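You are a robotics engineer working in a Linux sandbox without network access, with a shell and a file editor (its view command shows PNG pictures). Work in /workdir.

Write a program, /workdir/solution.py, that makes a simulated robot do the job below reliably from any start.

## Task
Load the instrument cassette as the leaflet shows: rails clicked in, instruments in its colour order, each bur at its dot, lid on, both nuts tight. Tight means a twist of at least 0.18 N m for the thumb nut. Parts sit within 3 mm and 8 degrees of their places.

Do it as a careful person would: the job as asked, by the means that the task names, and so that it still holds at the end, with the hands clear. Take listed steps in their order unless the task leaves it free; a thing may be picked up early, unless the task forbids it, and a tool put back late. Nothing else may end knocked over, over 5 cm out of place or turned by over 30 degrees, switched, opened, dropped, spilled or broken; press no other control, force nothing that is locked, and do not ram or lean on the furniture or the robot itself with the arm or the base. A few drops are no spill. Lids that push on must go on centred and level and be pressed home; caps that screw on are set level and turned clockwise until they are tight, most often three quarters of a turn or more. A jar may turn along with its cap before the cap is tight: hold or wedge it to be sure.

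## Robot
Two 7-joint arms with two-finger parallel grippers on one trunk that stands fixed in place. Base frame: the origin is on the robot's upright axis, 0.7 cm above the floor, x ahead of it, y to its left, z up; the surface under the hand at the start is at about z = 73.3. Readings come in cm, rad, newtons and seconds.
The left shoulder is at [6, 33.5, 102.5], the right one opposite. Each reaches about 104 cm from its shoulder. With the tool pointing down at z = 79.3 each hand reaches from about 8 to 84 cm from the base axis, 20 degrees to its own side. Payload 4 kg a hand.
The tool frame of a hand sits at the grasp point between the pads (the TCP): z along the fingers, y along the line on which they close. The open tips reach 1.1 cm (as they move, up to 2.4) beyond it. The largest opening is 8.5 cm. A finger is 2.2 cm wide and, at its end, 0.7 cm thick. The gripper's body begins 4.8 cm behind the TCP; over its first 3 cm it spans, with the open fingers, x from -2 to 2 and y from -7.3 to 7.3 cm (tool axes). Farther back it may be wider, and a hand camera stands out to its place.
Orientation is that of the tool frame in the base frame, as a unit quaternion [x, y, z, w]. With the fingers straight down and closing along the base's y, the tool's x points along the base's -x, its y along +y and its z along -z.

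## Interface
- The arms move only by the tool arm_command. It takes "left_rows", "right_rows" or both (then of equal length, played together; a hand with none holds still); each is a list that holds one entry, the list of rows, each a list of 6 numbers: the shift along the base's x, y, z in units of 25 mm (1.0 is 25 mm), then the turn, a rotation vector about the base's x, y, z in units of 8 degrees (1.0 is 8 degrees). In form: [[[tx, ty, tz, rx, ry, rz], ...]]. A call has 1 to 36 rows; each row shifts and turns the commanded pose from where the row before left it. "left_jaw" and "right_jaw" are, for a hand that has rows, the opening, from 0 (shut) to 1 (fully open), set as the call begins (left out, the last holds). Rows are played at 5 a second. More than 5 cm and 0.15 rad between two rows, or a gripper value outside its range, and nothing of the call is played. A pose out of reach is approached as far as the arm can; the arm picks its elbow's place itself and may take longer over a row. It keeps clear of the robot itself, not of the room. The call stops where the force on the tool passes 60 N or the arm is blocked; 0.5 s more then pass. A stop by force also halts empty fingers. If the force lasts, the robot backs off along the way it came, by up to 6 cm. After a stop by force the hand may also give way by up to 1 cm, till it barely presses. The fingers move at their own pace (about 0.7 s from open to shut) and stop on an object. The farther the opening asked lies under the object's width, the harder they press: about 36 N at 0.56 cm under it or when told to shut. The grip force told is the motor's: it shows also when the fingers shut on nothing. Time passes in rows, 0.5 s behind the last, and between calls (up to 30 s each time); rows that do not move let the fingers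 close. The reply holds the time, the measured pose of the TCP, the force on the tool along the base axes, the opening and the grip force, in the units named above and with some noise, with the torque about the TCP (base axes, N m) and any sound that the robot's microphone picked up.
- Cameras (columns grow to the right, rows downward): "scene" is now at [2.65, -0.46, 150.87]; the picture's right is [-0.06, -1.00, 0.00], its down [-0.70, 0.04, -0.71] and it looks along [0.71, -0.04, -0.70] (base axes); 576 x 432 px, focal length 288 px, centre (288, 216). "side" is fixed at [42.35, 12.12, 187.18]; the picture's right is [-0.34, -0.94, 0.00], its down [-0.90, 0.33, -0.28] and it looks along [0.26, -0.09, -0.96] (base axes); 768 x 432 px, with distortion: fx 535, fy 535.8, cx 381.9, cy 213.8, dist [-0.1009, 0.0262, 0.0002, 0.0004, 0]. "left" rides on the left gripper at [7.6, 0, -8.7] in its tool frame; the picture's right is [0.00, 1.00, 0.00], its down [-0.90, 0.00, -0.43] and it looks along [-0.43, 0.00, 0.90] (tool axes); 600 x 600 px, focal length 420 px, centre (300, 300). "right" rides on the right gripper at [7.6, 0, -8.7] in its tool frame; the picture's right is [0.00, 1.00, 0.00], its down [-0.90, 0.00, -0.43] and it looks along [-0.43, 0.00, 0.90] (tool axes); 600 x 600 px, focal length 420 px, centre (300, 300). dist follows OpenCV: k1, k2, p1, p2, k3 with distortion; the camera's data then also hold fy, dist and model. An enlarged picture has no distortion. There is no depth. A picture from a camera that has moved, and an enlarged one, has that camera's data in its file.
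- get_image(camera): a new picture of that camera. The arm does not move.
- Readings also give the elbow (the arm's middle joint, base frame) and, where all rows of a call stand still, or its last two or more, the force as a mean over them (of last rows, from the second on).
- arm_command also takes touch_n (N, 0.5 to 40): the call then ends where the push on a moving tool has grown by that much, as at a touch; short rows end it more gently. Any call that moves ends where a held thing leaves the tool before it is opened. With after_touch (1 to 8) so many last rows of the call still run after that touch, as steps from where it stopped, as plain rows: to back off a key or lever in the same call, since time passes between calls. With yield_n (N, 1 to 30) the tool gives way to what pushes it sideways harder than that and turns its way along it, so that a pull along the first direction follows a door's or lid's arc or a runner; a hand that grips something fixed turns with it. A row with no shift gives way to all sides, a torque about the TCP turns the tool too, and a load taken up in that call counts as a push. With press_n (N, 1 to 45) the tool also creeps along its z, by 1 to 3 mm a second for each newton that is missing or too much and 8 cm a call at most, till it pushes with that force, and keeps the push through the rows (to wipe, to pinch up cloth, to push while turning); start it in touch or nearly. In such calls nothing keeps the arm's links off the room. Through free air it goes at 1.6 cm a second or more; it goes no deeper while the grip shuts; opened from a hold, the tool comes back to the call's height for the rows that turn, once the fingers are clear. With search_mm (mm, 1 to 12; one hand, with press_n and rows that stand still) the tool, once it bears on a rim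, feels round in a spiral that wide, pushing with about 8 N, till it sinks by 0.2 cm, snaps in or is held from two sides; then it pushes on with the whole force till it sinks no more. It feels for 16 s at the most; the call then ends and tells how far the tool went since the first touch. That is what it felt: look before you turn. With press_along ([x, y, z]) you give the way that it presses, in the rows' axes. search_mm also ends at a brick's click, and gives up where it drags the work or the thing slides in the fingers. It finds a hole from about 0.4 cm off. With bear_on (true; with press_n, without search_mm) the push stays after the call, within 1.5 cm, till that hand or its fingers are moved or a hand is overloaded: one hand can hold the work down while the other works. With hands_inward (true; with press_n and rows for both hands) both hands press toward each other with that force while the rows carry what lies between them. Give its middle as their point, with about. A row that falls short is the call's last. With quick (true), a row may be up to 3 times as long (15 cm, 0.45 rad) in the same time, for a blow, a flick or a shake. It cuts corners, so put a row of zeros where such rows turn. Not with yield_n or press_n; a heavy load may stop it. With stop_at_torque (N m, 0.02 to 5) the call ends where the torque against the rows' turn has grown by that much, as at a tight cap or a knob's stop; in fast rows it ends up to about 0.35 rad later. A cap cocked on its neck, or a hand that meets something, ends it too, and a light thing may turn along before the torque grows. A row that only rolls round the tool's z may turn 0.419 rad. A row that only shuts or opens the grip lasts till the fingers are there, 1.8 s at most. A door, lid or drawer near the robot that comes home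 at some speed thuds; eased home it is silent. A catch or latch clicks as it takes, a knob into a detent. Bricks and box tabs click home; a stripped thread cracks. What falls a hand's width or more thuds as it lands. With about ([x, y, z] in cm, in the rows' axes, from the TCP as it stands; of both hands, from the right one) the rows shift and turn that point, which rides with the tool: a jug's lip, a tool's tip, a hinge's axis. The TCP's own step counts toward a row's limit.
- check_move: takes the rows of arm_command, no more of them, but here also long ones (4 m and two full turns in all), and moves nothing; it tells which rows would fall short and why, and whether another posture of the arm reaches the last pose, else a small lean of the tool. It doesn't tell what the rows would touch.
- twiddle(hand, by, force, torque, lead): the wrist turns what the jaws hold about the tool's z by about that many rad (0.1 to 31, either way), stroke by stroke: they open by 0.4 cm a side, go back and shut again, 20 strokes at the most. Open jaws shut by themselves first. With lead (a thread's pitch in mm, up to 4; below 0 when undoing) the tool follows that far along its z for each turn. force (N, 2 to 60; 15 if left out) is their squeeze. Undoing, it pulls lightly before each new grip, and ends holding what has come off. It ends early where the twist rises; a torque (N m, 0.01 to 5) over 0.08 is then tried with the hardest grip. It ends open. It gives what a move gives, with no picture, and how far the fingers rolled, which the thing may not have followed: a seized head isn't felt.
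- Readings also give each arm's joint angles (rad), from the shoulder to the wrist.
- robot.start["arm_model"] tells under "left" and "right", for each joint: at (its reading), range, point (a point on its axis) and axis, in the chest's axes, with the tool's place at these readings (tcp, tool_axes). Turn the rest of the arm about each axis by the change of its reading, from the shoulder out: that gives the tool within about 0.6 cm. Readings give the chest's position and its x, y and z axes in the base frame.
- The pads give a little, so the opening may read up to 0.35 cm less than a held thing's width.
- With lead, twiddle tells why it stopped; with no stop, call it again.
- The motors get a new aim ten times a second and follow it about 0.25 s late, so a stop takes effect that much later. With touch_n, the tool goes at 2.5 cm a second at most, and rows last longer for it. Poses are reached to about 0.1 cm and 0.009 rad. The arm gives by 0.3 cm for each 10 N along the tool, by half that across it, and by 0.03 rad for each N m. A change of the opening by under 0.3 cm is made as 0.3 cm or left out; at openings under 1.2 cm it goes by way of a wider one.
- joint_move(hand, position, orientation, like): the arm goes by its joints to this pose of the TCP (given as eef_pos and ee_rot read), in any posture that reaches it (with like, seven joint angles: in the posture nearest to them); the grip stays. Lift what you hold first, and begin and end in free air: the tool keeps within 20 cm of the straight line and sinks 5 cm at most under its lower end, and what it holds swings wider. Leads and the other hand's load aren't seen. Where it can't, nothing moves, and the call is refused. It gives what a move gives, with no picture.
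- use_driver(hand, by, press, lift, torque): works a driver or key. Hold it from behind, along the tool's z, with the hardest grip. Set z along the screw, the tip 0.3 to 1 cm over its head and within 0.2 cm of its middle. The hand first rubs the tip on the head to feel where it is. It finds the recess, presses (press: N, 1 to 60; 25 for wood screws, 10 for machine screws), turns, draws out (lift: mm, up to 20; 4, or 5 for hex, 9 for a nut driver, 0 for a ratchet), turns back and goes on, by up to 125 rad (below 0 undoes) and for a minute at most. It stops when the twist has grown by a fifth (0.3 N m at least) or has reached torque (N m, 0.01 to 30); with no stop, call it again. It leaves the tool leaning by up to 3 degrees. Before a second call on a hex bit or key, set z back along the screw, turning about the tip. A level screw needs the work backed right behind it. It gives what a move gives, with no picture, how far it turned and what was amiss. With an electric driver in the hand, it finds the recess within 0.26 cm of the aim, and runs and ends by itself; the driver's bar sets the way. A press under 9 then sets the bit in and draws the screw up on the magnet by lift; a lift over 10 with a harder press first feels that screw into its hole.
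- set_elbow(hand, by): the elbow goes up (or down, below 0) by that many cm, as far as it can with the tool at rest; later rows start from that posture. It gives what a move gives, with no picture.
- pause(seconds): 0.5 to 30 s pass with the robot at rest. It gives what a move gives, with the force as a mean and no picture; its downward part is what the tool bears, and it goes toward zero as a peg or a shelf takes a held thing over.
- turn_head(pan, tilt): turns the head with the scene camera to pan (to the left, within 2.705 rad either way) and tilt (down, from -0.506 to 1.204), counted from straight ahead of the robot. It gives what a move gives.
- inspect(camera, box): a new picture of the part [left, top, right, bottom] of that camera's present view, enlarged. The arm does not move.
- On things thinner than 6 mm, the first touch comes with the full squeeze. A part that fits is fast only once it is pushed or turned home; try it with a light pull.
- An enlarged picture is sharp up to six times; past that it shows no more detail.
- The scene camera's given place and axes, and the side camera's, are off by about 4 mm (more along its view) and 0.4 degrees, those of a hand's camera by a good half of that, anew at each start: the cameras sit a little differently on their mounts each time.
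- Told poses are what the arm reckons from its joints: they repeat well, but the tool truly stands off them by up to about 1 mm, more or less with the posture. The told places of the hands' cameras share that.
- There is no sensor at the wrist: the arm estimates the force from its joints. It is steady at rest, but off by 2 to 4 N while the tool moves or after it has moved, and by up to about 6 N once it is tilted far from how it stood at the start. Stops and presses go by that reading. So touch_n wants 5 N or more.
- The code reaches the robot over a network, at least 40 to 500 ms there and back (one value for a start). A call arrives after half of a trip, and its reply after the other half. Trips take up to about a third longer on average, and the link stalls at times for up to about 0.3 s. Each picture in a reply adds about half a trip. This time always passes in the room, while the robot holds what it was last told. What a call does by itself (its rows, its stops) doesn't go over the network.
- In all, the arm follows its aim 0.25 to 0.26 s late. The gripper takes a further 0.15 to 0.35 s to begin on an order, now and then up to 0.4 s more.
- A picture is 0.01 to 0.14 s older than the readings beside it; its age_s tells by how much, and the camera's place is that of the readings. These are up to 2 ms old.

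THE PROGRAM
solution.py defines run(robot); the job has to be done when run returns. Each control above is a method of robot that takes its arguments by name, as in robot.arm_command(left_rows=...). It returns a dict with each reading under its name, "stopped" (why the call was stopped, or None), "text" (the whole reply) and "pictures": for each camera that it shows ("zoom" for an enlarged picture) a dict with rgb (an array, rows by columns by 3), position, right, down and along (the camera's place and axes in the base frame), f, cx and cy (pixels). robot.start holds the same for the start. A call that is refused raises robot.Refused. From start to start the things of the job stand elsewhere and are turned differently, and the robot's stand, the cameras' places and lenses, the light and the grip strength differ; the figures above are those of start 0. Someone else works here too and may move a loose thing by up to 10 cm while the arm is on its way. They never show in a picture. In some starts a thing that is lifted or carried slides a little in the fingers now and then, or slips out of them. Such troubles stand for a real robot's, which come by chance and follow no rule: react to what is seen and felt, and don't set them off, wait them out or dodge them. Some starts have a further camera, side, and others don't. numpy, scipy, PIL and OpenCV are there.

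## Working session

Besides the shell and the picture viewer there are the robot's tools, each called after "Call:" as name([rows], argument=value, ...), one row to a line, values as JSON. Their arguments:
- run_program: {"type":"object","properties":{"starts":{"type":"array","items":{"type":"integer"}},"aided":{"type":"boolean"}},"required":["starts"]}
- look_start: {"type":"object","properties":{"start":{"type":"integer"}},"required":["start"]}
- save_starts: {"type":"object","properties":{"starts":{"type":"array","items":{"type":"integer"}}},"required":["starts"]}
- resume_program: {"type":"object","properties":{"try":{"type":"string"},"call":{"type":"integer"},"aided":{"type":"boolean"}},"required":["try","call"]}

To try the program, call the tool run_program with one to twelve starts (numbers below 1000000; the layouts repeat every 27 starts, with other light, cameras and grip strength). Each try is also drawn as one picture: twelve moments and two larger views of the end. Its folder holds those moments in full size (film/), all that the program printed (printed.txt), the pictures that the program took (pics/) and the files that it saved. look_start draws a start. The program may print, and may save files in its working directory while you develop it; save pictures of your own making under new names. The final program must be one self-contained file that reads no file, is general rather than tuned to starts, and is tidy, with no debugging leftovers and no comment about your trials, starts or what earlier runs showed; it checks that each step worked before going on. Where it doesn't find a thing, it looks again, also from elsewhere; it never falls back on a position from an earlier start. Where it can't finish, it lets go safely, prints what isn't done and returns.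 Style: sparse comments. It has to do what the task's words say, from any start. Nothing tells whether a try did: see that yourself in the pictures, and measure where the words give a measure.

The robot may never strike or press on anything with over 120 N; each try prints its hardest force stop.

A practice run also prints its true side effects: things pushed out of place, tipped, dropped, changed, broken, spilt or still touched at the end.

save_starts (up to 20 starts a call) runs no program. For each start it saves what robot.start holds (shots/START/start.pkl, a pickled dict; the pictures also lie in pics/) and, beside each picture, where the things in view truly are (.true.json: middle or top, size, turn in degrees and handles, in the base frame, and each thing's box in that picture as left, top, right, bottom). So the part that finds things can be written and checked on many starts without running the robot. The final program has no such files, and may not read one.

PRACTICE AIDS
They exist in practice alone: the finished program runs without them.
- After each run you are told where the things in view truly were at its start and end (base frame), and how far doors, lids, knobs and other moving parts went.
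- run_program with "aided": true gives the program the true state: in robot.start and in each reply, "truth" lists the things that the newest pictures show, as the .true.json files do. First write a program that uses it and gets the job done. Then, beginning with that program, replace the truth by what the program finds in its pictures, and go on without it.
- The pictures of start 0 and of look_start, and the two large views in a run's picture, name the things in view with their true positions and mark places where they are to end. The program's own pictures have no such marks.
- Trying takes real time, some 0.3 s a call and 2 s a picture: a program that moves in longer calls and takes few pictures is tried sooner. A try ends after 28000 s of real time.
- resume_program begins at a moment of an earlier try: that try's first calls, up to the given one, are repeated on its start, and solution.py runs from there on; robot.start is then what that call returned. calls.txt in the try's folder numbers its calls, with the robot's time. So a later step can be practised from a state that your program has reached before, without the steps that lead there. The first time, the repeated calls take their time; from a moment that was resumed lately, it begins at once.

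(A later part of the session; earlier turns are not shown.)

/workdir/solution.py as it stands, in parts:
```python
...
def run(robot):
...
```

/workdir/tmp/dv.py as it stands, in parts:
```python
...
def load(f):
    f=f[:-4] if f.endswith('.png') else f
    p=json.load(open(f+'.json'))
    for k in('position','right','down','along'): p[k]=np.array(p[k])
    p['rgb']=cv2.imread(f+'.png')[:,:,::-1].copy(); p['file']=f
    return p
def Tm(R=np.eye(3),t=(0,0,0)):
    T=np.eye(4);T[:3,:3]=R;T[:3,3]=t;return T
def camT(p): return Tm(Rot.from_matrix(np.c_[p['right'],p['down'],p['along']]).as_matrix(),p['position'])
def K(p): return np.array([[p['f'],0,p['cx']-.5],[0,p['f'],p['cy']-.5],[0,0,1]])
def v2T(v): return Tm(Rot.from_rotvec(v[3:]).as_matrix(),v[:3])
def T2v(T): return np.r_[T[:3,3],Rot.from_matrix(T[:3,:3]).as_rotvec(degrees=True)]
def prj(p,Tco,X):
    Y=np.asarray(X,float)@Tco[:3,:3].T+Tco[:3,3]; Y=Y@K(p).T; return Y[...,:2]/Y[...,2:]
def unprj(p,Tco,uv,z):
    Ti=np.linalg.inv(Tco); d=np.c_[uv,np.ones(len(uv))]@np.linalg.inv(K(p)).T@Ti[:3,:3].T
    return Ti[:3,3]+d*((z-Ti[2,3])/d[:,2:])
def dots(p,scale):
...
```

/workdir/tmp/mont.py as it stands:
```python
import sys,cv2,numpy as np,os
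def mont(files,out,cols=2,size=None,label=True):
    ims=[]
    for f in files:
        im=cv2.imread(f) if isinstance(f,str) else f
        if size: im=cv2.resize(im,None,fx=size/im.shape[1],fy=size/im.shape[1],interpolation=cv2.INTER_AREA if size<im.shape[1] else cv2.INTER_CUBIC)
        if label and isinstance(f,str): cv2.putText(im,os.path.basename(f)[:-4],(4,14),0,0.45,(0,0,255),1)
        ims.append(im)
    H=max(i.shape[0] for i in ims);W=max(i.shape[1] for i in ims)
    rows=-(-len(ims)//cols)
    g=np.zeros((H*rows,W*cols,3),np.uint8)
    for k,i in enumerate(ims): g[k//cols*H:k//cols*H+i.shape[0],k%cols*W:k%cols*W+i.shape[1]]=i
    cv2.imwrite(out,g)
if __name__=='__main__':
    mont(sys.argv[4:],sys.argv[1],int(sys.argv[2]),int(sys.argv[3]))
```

View /workdir/tmp/m.png

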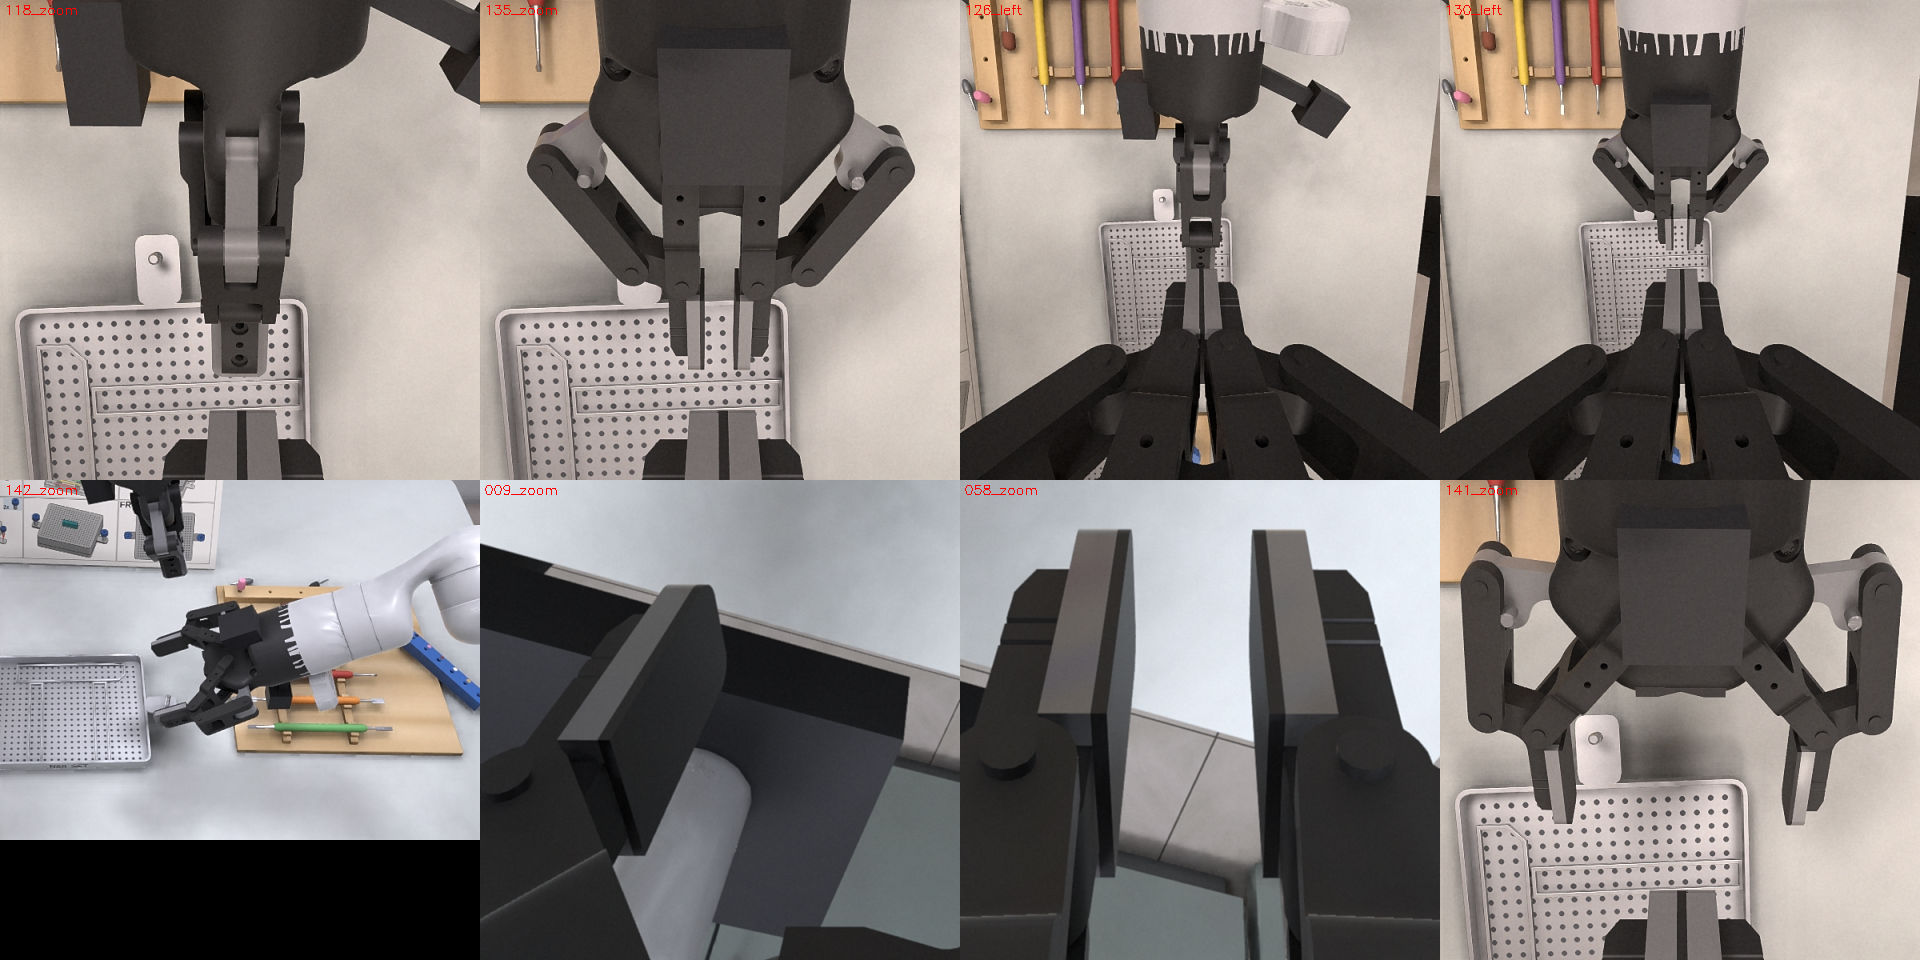

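```bash
cd /workdir; cat >> tmp/dv.py <<'E'
def grid(nx,ny,z,pitch=.8): return np.array([[(i-(nx-1)/2)*pitch,(j-(ny-1)/2)*pitch,z] for i in range(nx) for j in range(ny)])
def gridpose(p,W,G,search=1.2):
    T=np.linalg.inv(camT(p))@W; z=G[0,2]
    c=dots(p,p['f']/T[2,3]); X=unprj(p,T,c,z)
    ph=np.angle(np.exp(2j*np.pi*(X[:,:2]-G[0,:2])/.8).mean(0))/2/np.pi*.8
    tr=cKDTree(G[:,:2]);best=None
    n=int(search/.8)
    for i in range(-n,n+1):
        for j in range(-n,n+1):
            o=ph+[i*.8,j*.8]; d,k=tr.query(X[:,:2]-o); s=(d<.3).sum()-.1*np.hypot(*o)
            if best is None or s>best[0]: best=(s,o)
    T=T@Tm(t=[*best[1],0])
    for th in(.3,.15,.06,.04):
        d,k=tr.query(unprj(p,T,c,z)[:,:2]); ok=d<th
        r=least_squares(lambda v:(prj(p,T@v2T(v),G[k[ok]])-c[ok]).ravel(),np.zeros(6),loss='soft_l1',f_scale=.3)
        T=T@v2T(r.x)
    return T,ok.sum(),np.sqrt(np.mean(r.fun**2))
def Wz(a,t): return Tm(Rot.from_euler('z',a,degrees=True).as_matrix(),t)
def handeye(P,Ts,W):
    def res(v):
        out=[]
        for p,T in zip(P,Ts):
            T=T.copy();T[:3,3]*=1+v[12]
            e=T2v(np.linalg.inv(W@v2T(v[6:12]))@camT(p)@v2T(v[:6])@T); out.append(e*[1,1,1,.5,.5,.5])
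        return np.ravel(out)
    r=least_squares(res,np.zeros(13))
    return v2T(r.x[:6]),W@v2T(r.x[6:12]),r.x[12],r.fun.reshape(-1,6)
def rect(p,T,z,x0,x1,y0,y1,s,ticks=1):
    H=K(p)@np.c_[T[:3,0],T[:3,1],T[:3,3]+z*T[:3,2]]@np.array([[0,-1/s,x1],[-1/s,0,y1],[0,0,1]])
    im=cv2.warpPerspective(p['rgb'],H,(int((y1-y0)*s),int((x1-x0)*s)),flags=cv2.WARP_INVERSE_MAP|cv2.INTER_CUBIC)[:,:,::-1].copy()
    if ticks:
        o=im.copy()
        for x in np.arange(np.ceil(x0/ticks)*ticks,x1,ticks): cv2.line(o,(0,round((x1-x)*s)),(9999,round((x1-x)*s)),(0,0,255),1)
        for y in np.arange(np.ceil(y0/ticks)*ticks,y1,ticks): cv2.line(o,(round((y1-y)*s),0),(round((y1-y)*s),9999),(0,0,255),1)
        im=cv2.addWeighted(im,.7,o,.3,0)
        for x in np.arange(np.ceil(x0/ticks)*ticks,x1,ticks): cv2.putText(im,f'{x:g}',(0,round((x1-x)*s)),0,.4,(0,0,255))
        for y in np.arange(np.ceil(y0/ticks)*ticks,y1,ticks): cv2.putText(im,f'{y:g}',(round((y1-y)*s),10),0,.4,(0,0,255))
    return im
E
cat > tmp/g2.py <<'E'
from dv import *
G=grid(18,22,0.)
cal={}
for run,W in(('006_start2',Wz(2,[53.9,2.6,73.9])),('005_start0',Wz(-9,[67,2.4,73.6]))):
  for h in('right','left'):
    P=[];Ts=[]
    for f in sorted(glob.glob(f'runs/{run}/pics/*_{h}.png'))[1:]:
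        if int(os.path.basename(f)[:3])>110: continue
        p=load(f);T,n,e=gridpose(p,W,G)
        if n<200: continue
        P.append(p);Ts.append(T)
        if run[2]=='6' and h=='right': print(f[-13:],n,round(e,2),T2v(camT(p)@T))
    X,Wc,s,res=handeye(P,Ts,W)
    print(h,'X',T2v(X),'W',T2v(Wc),'pitch',.8*(1+s));print(res if run[2]=='6' else res.std(0))
    cal[run,h]=(X,Wc)
pickle.dump(cal,open('tmp/cal.pkl','wb'))
E
python3 tmp/g2.py
```

```text
013_right.png 374 0.14 [53.803  2.687 74.007 -0.119 -0.048  2.596]
017_right.png 371 0.14 [53.814  2.71  74.016 -0.097 -0.062  2.582]
020_right.png 372 0.14 [53.802  2.73  73.999 -0.106 -0.061  2.616]
024_right.png 374 0.15 [53.804  2.718 74.001 -0.089 -0.064  2.614]
027_right.png 378 0.16 [53.841  2.728 73.987 -0.11  -0.14   2.596]
031_right.png 377 0.16 [53.85   2.742 73.982 -0.078 -0.113  2.567]
034_right.png 334 0.16 [53.804  2.761 74.053 -0.151 -0.046  2.608]
037_right.png 381 0.15 [53.783  2.641 73.999  0.068 -0.252  2.552]
040_right.png 326 0.15 [53.887  2.733 74.01   0.036  0.106  2.643]
043_right.png 360 0.14 [53.877  2.627 73.988  0.192 -0.199  2.606]
046_right.png 352 0.14 [53.941  2.623 74.001  0.193  0.102  2.614]
049_right.png 372 0.17 [53.862  2.686 73.959 -0.095 -0.051  2.576]
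052_right.png 362 0.15 [53.862  2.79  74.036 -0.024 -0.055  2.523]
right X [ 0.131  0.029 -0.169 -0.002 -0.141 -0.111] W [53.848  2.659 74.132  0.062 -0.07   2.647] pitch 0.8011398123935027
[[-0.012 -0.013 -0.004 -0.003  0.011 -0.006]
 [-0.     0.009  0.006  0.008  0.003 -0.013]
 [-0.009  0.007 -0.     0.003  0.004  0.004]
 [-0.008 -0.006  0.001  0.012  0.001  0.003]
 [ 0.006 -0.002 -0.006 -0.004 -0.036  0.009]
 [ 0.016  0.013 -0.01   0.012 -0.022 -0.005]
 [-0.008 -0.026  0.003 -0.019  0.001 -0.002]
 [ 0.003 -0.028  0.007  0.003 -0.016  0.001]
 [-0.026  0.006 -0.003 -0.014 -0.001 -0.006]
 [ 0.018  0.023  0.002 -0.006 -0.01  -0.005]
 [ 0.013 -0.02   0.004  0.009  0.02   0.004]
 [ 0.026 -0.001 -0.019  0.005  0.017 -0.002]
 [-0.019  0.037  0.018 -0.007  0.029  0.018]]
left X [-0.12   0.132 -0.113  0.078  0.064  0.005] W [53.874  2.616 74.123  0.065 -0.091  2.573] pitch 0.8014320522282244
[[ 0.028 -0.014 -0.016 -0.016  0.024  0.003]
 [ 0.005  0.003  0.005 -0.01  -0.003  0.012]
 [-0.014  0.     0.022 -0.006  0.002 -0.003]
 [ 0.003  0.023 -0.003  0.019 -0.005  0.001]
 [-0.007  0.001  0.026  0.006 -0.014 -0.008]
 [-0.003 -0.001  0.029  0.003 -0.007 -0.007]
 [-0.029 -0.008 -0.035 -0.006  0.008 -0.003]
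 [-0.002 -0.002 -0.023  0.006 -0.017 -0.006]
 [ 0.011 -0.003 -0.006 -0.013  0.008  0.006]
 [ 0.003 -0.012 -0.003  0.003  0.003  0.004]
 [ 0.008  0.019 -0.01   0.01   0.003  0.007]
 [-0.002 -0.006  0.015  0.005 -0.003 -0.006]]
right X [ 0.096  0.078  0.074 -0.186 -0.018 -0.128] W [66.967  2.28  73.737 -0.177 -0.054 -8.773] pitch 0.8014026399277839
[0.011 0.005 0.018 0.008 0.015 0.01 ]
left X [-0.116 -0.107  0.061 -0.048 -0.351 -0.222] W [66.946  2.389 73.79   0.013  0.008 -8.806] pitch 0.8028612288332634
[0.008 0.007 0.004 0.005 0.012 0.006]
```

```bash
cd /workdir; cat >> tmp/dv.py <<'E'
from scipy import ndimage as ndi
def section(PT,ax,lo,hi,z0,z1,others,s=100,sig=1.2,chan=None,top=8):
    a=np.arange(lo,hi,1/s); z=np.arange(z1,z0,-1/s); A,Z=np.meshgrid(a,z); acc=0;cnt=0
    for p,T in PT:
        g=np.log(p['rgb'].astype(np.float32)+10); v=0;w=0
        for o in others:
            X=np.stack([A,A*0+o,Z] if ax==0 else [A*0+o,A,Z],-1)
            uv=prj(p,T,X).astype(np.float32)
            ok=((uv>1)&(uv<598)).all(-1)
            v=v+cv2.remap(g,uv,None,cv2.INTER_CUBIC)*ok.all(); w+=ok.all()
        if w<2: continue
        v=v/w
        m=np.sqrt(sum(ndi.gaussian_gradient_magnitude(v[...,c],sig)**2 for c in range(3)))
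        acc=acc+np.sqrt(m);cnt+=1
    acc/=cnt
    pk=np.argwhere((acc==ndi.maximum_filter(acc,9)));pk=sorted(pk,key=lambda q:-acc[q[0],q[1]])[:top]
    print(ax,cnt,sorted((round(float(a[j]),2),round(float(z[i]),2)) for i,j in pk))
    im=cv2.cvtColor((255*(acc/acc.max())**2).astype(np.uint8),cv2.COLOR_GRAY2BGR)
    for t in np.arange(np.ceil(lo*2)/2,hi,.5): x=round((t-lo)*s);cv2.line(im,(x,0),(x,8),(0,0,255));cv2.putText(im,f'{t:g}',(x,18),0,.35,(0,255,255))
    for t in np.arange(np.ceil(z0*2)/2,z1,.5): y=round((z1-t)*s);cv2.line(im,(0,y),(8,y),(0,0,255));cv2.putText(im,f'{t:g}',(8,y),0,.35,(0,255,255))
    return im
E
cat > tmp/g3.py <<'E'
from dv import *
G=grid(18,22,0.5)
PT=[]
for run,W in(('006_start2',Wz(2,[53.9,2.6,73.6])),('005_start0',Wz(-9,[67,2.4,73.3]))):
    for f in sorted(glob.glob(f'runs/{run}/pics/*t.png'))[2:]:
        if int(os.path.basename(f)[:3])>110: continue
        p=load(f);T,n,e=gridpose(p,W,G)
        if n>200: PT.append((p,T))
pickle.dump(PT,open('tmp/casPT.pkl','wb'))
L=np.linspace
ims=[section(PT,1,2.5,5.5,0,2.5,L(-5,3,40)),section(PT,1,-5.5,-2.5,0,2.5,L(-5,3,40)),section(PT,1,8,11,-.3,2.5,L(-6,-2,20)),section(PT,1,-11,-8,-.3,2.5,L(-6,-2,20)),
section(PT,0,3.5,6.5,0,2.5,L(-2.4,2.4,30)),section(PT,0,6,9,-.3,2.5,L(-2.4,2.4,30)),section(PT,0,-9,-6,-.3,2.5,L(-2.4,2.4,30)),
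section(PT,0,-9,-6,0,2.5,[-4.1,-4,-3.9,3.9,4,4.1]),section(PT,0,3,6,0,2.5,[-4.1,-4,-3.9,3.9,4,4.1]),
section(PT,1,5.5,8.5,0,2.5,[5.5,5.6,5.7,6.3,6.4,6.5]),section(PT,1,-8.5,-5.5,0,2.5,[5.7,6.3,6.4,6.5]),
section(PT,1,11,14,-.3,2.5,[-.7,-.6,.6,.7]),section(PT,0,-1.5,1.5,-.3,2.5,[10.5,10.8,11,-10.5,-10.8,-11]),section(PT,1,10.5,13.5,1.3,4,[-.05,0,.05]),section(PT,1,-13.5,-10.5,1.3,4,[-.05,0,.05])]
mont(ims,'tmp/m.png',5)
E
python3 tmp/g3.py
```

```text
1 35 [(3.11, 1.03), (3.14, 0.77), (3.18, 0.53), (3.19, 0.44), (4.59, 1.17), (4.68, 0.76), (4.74, 0.52), (4.8, 0.2)]
1 37 [(-4.74, 0.39), (-4.68, 0.34), (-4.66, 0.81), (-4.64, 0.51), (-4.6, 0.67), (-3.18, 0.4), (-3.13, 0.78), (-3.1, 0.51)]
1 31 [(8.27, 0.53), (8.54, 0.45), (9.09, 2.23), (9.24, 2.02), (9.33, 1.69), (9.48, 1.51), (9.58, 1.76), (9.64, 1.19)]
1 32 [(-9.56, 1.75), (-9.32, 1.7), (-9.3, 0.49), (-9.17, 0.79), (-9.14, 2.1), (-9.08, 2.19), (-8.53, 0.51), (-8.27, 0.49)]
0 37 [(4.32, 1.1), (4.35, 0.95), (4.41, 0.52), (4.44, 0.78), (4.56, 0.19), (4.59, 0.42), (4.62, 0.79), (4.66, 0.3)]
0 37 [(6.98, 0.46), (6.98, 0.77), (7.15, 0.87), (7.22, 0.65), (7.22, 0.78), (7.23, 0.57), (7.74, 1.68), (7.97, 1.75)]
0 37 [(-8.01, 1.22), (-7.96, 1.74), (-7.89, 1.39), (-7.72, 1.72), (-7.68, 0.52), (-7.66, 2.34), (-6.66, 0.54), (-6.13, 0.49)]
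0 37 [(-7.96, 1.74), (-7.72, 1.71), (-7.67, 0.14), (-7.64, 0.85), (-7.54, 2.04), (-7.47, 0.83), (-7.44, 0.9), (-7.42, 0.56)]
0 37 [(4.09, 0.75), (4.28, 0.87), (4.29, 1.04), (4.37, 0.06), (4.41, 0.59), (4.44, 0.77), (4.52, 0.26), (4.55, 0.08)]
1 34 [(6.15, 1.54), (6.19, 1.63), (6.28, 1.12), (6.37, 0.78), (6.43, 0.59), (6.46, 0.5), (6.53, 0.26), (6.57, 0.37)]
1 36 [(-7.37, 0.03), (-7.28, 0.15), (-7.26, 0.39), (-7.16, 0.79), (-7.13, 0.54), (-7.09, 0.98), (-6.91, 1.27), (-6.91, 1.53)]
1 28 [(12.62, 2.38), (12.84, 2.16), (12.91, 2.11), (13.05, 1.97), (13.26, 1.77), (13.31, 1.24), (13.46, 1.07), (13.82, 0.91)]
0 37 [(-1.46, 0.91), (-1.32, 2.37), (-1.28, 1.02), (-1.22, 1.49), (-1.17, 1.71), (1.19, 1.74), (1.2, 1.37), (1.37, 2.46)]
1 24 [(11.77, 1.85), (11.82, 3.46), (11.91, 3.55), (12.03, 3.3), (12.26, 3.6), (12.37, 3.49), (12.5, 3.16), (13.3, 1.71)]
1 24 [(-13.26, 1.73), (-12.55, 2.91), (-12.38, 3.45), (-12.36, 2.9), (-12.29, 3.53), (-11.88, 3.57), (-11.77, 1.87), (-11.73, 1.97)]
```

View /workdir/tmp/m.png

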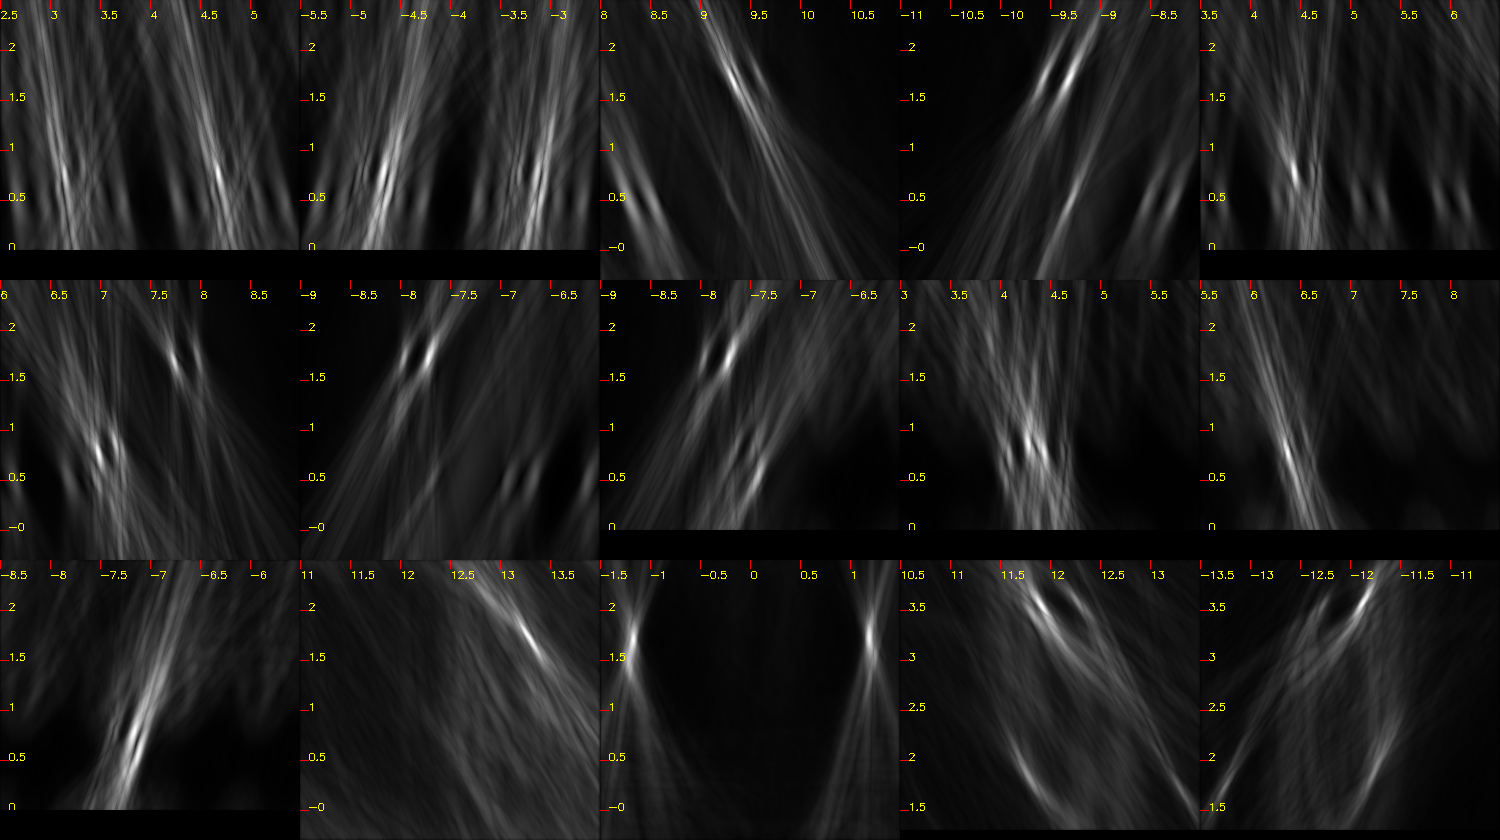

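```bash
cd /workdir; cat > tmp/g4.py <<'E'
from dv import *
cal=pickle.load(open('tmp/cal.pkl','rb'))
L=pickle.load(open('runs/006_start2/log.pkl','rb'))
files=sorted(glob.glob('runs/006_start2/pics/*.png'))[4:]
calls=[l for l in L if l[1] in('inspect','get_image')]
def tool(st,h): return Tm(Rot.from_quat(st[h+'_ee_rot']).as_matrix(),st[h+'_eef_pos'])
M=[]
for f,l in zip(files,calls):
    h=l[2]['camera']
    if h!='scene': M.append(np.linalg.inv(tool(l[4],h))@camT(load(f)))
np.set_printoptions(precision=4)
print(np.mean(M,0),np.std(M,0))
XL,WL=cal['006_start2','left'];XR,WR=cal['006_start2','right']
D={os.path.basename(f)[:3]:(load(f),l) for f,l in zip(files,calls)}
ims=[]
def view(k,axes,z,*a):
    p,l=D[k]; T=np.linalg.inv(camT(p)@XL)@tool(l[4],'right')@Tm(np.array(axes).T)
    ims.append(rect(p,T,z,*a))
view('118',[[0,0,-1],[1,0,0],[0,1,0]],np.sign((np.linalg.inv(tool(D['118'][1][4],'right'))@camT(D['118'][0]))[1,3])*1.4,-3,6,-3.3,3.3,70)
view('135',[[0,0,-1],[0,1,0],[-1,0,0]],1.0,-3,6,-2,7.,70)
view('126',[[0,0,-1],[1,0,0],[0,1,0]],0,-3,18,-7,12,33)
im=np.hstack([cv2.copyMakeBorder(i,0,700-len(i),0,5,0) for i in ims])
cv2.imwrite('tmp/m.png',(255*(im/255.)**.6).astype(np.uint8))
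E
python3 tmp/g4.py
```

```text
[[ 0.0022 -0.9026 -0.4304  7.6009]
 [ 1.      0.002   0.0009  0.0137]
 [ 0.     -0.4304  0.9026 -8.7231]
 [ 0.      0.      0.      1.    ]] [[0.001  0.0005 0.001  0.0237]
 [0.     0.001  0.0007 0.0326]
 [0.0007 0.001  0.0005 0.0581]
 [0.     0.     0.     0.    ]]
```

View /workdir/tmp/m.png

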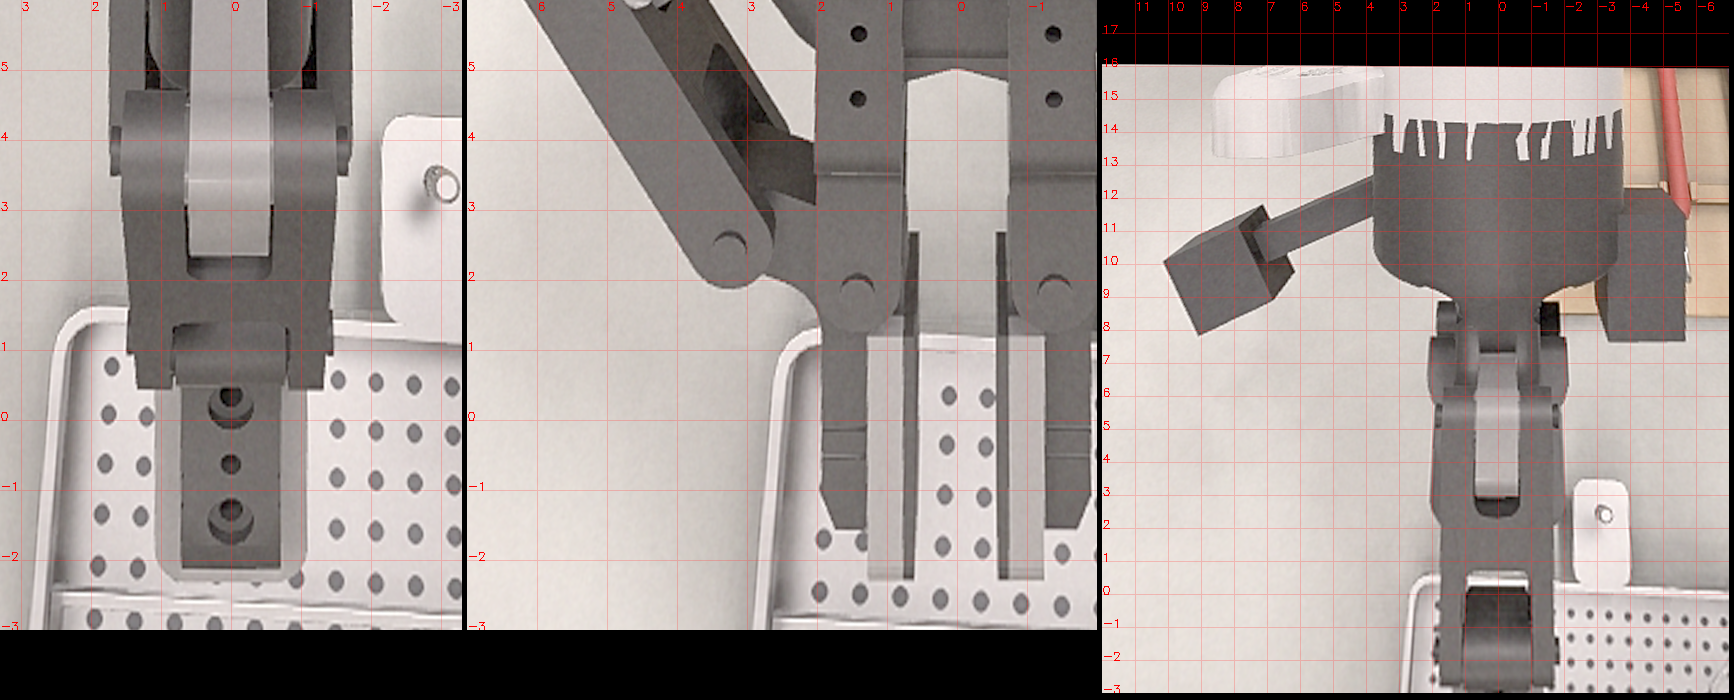

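```bash
cd /workdir; cat > tmp/g5.py <<'E'
from dv import *
cal=pickle.load(open('tmp/cal.pkl','rb'))
XL,WL=cal['005_start0','left']
def PT(k,W): 
    p=load(f'runs/005_start0/pics/{k}_zoom'); return p,np.linalg.inv(camT(p)@XL)@W
G=grid(18,22,3.7)
lp=[]
for k in('058','061','063'):
    p,_=PT(k,np.eye(4)); T,n,e=gridpose(p,Wz(-7,[78.6,34.8,74.1]),G); print(n,e,T2v(camT(p)@XL@T)); lp.append((p,T))
ims=[]
W=Wz(-7.2,[63.2,40.3,74.1])
ims.append(rect(*PT('048',W),1.5,-1,1,-6,6,140,.5))
side=Tm(np.array([[0,0,1],[0,1,0],[-1,0,0]]).T)
ims.append(rect(*PT('051',W@side),.6,-.3,2.5,-6,6,140,.5))
def tri(obs):
    A=0;b=0
    for k,uv in obs:
        p,T=PT(k,np.eye(4));C=np.linalg.inv(T);d=C[:3,:3]@np.linalg.inv(K(p))@[*uv,1];d/=np.linalg.norm(d);M=np.eye(3)-np.outer(d,d);A=A+M;b=b+M@C[:3,3]
    return np.linalg.solve(A,b)
p,T=PT('052',np.eye(4)); 
n2=tri([('052',(352,497)),('061',(21,74))]);print(n2)
n1=unprj(p,T,np.array([[226,349.]]),n2[2])[0];print(n1)
C=np.linalg.inv(T)[:3,3];az=np.degrees(np.arctan2(*(n1-C)[1::-1]))
row=[rect(*PT('052',Wz(az,[*n1[:2],74.1])@side),0,-1,5,-1.6,1.6,90,.5),rect(*PT('052',Wz(az,n1)),0,-4,2,-1.6,1.6,90,.5),
 rect(*lp[0],5.1,-3,3,-3,3,90,.5),rect(*lp[1],0.3,-3,3,10,13.5,90,.5),rect(*lp[0],0.3,-3,3,-13.5,-10.5,90,.5)]
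row=np.hstack(row);ims.append(row)
cv2.imwrite('tmp/m.png',np.vstack([cv2.copyMakeBorder(i,0,3,0,1720-i.shape[1],0) for i in ims]))
for s in range(6):
    d=pickle.load(open(f'shots/{s}/start.pkl','rb'))
    print(s,*[(np.linalg.inv(Tm(Rot.from_quat(d[h+'_ee_rot']).as_matrix(),d[h+'_eef_pos']))@camT(d['pictures'][h]))[:3,3] for h in('left','right')])
E
python3 tmp/g5.py
```

```text
373 0.11529238303900206 [78.595 34.8   73.781 -0.014  0.008 -7.16 ]
357 0.12194091497224999 [78.543 34.854 73.787  0.033  0.072 -7.159]
369 0.13182451525473513 [78.597 34.856 73.771 -0.024  0.039 -7.131]
[66.401 26.278 78.098]
[61.434 26.862 78.098]
0 [ 7.59  0.04 -8.78] [ 7.61  -0.013 -8.66 ]
1 [ 7.58   0.022 -8.77 ] [ 7.607 -0.01  -8.655]
2 [ 7.583  0.025 -8.765] [ 7.623  0.002 -8.645]
3 [ 7.58   0.015 -8.79 ] [ 7.615 -0.008 -8.65 ]
4 [ 7.588  0.022 -8.775] [ 7.58  -0.017 -8.65 ]
5 [ 7.58  0.04 -8.77] [ 7.607 -0.013 -8.655]
```

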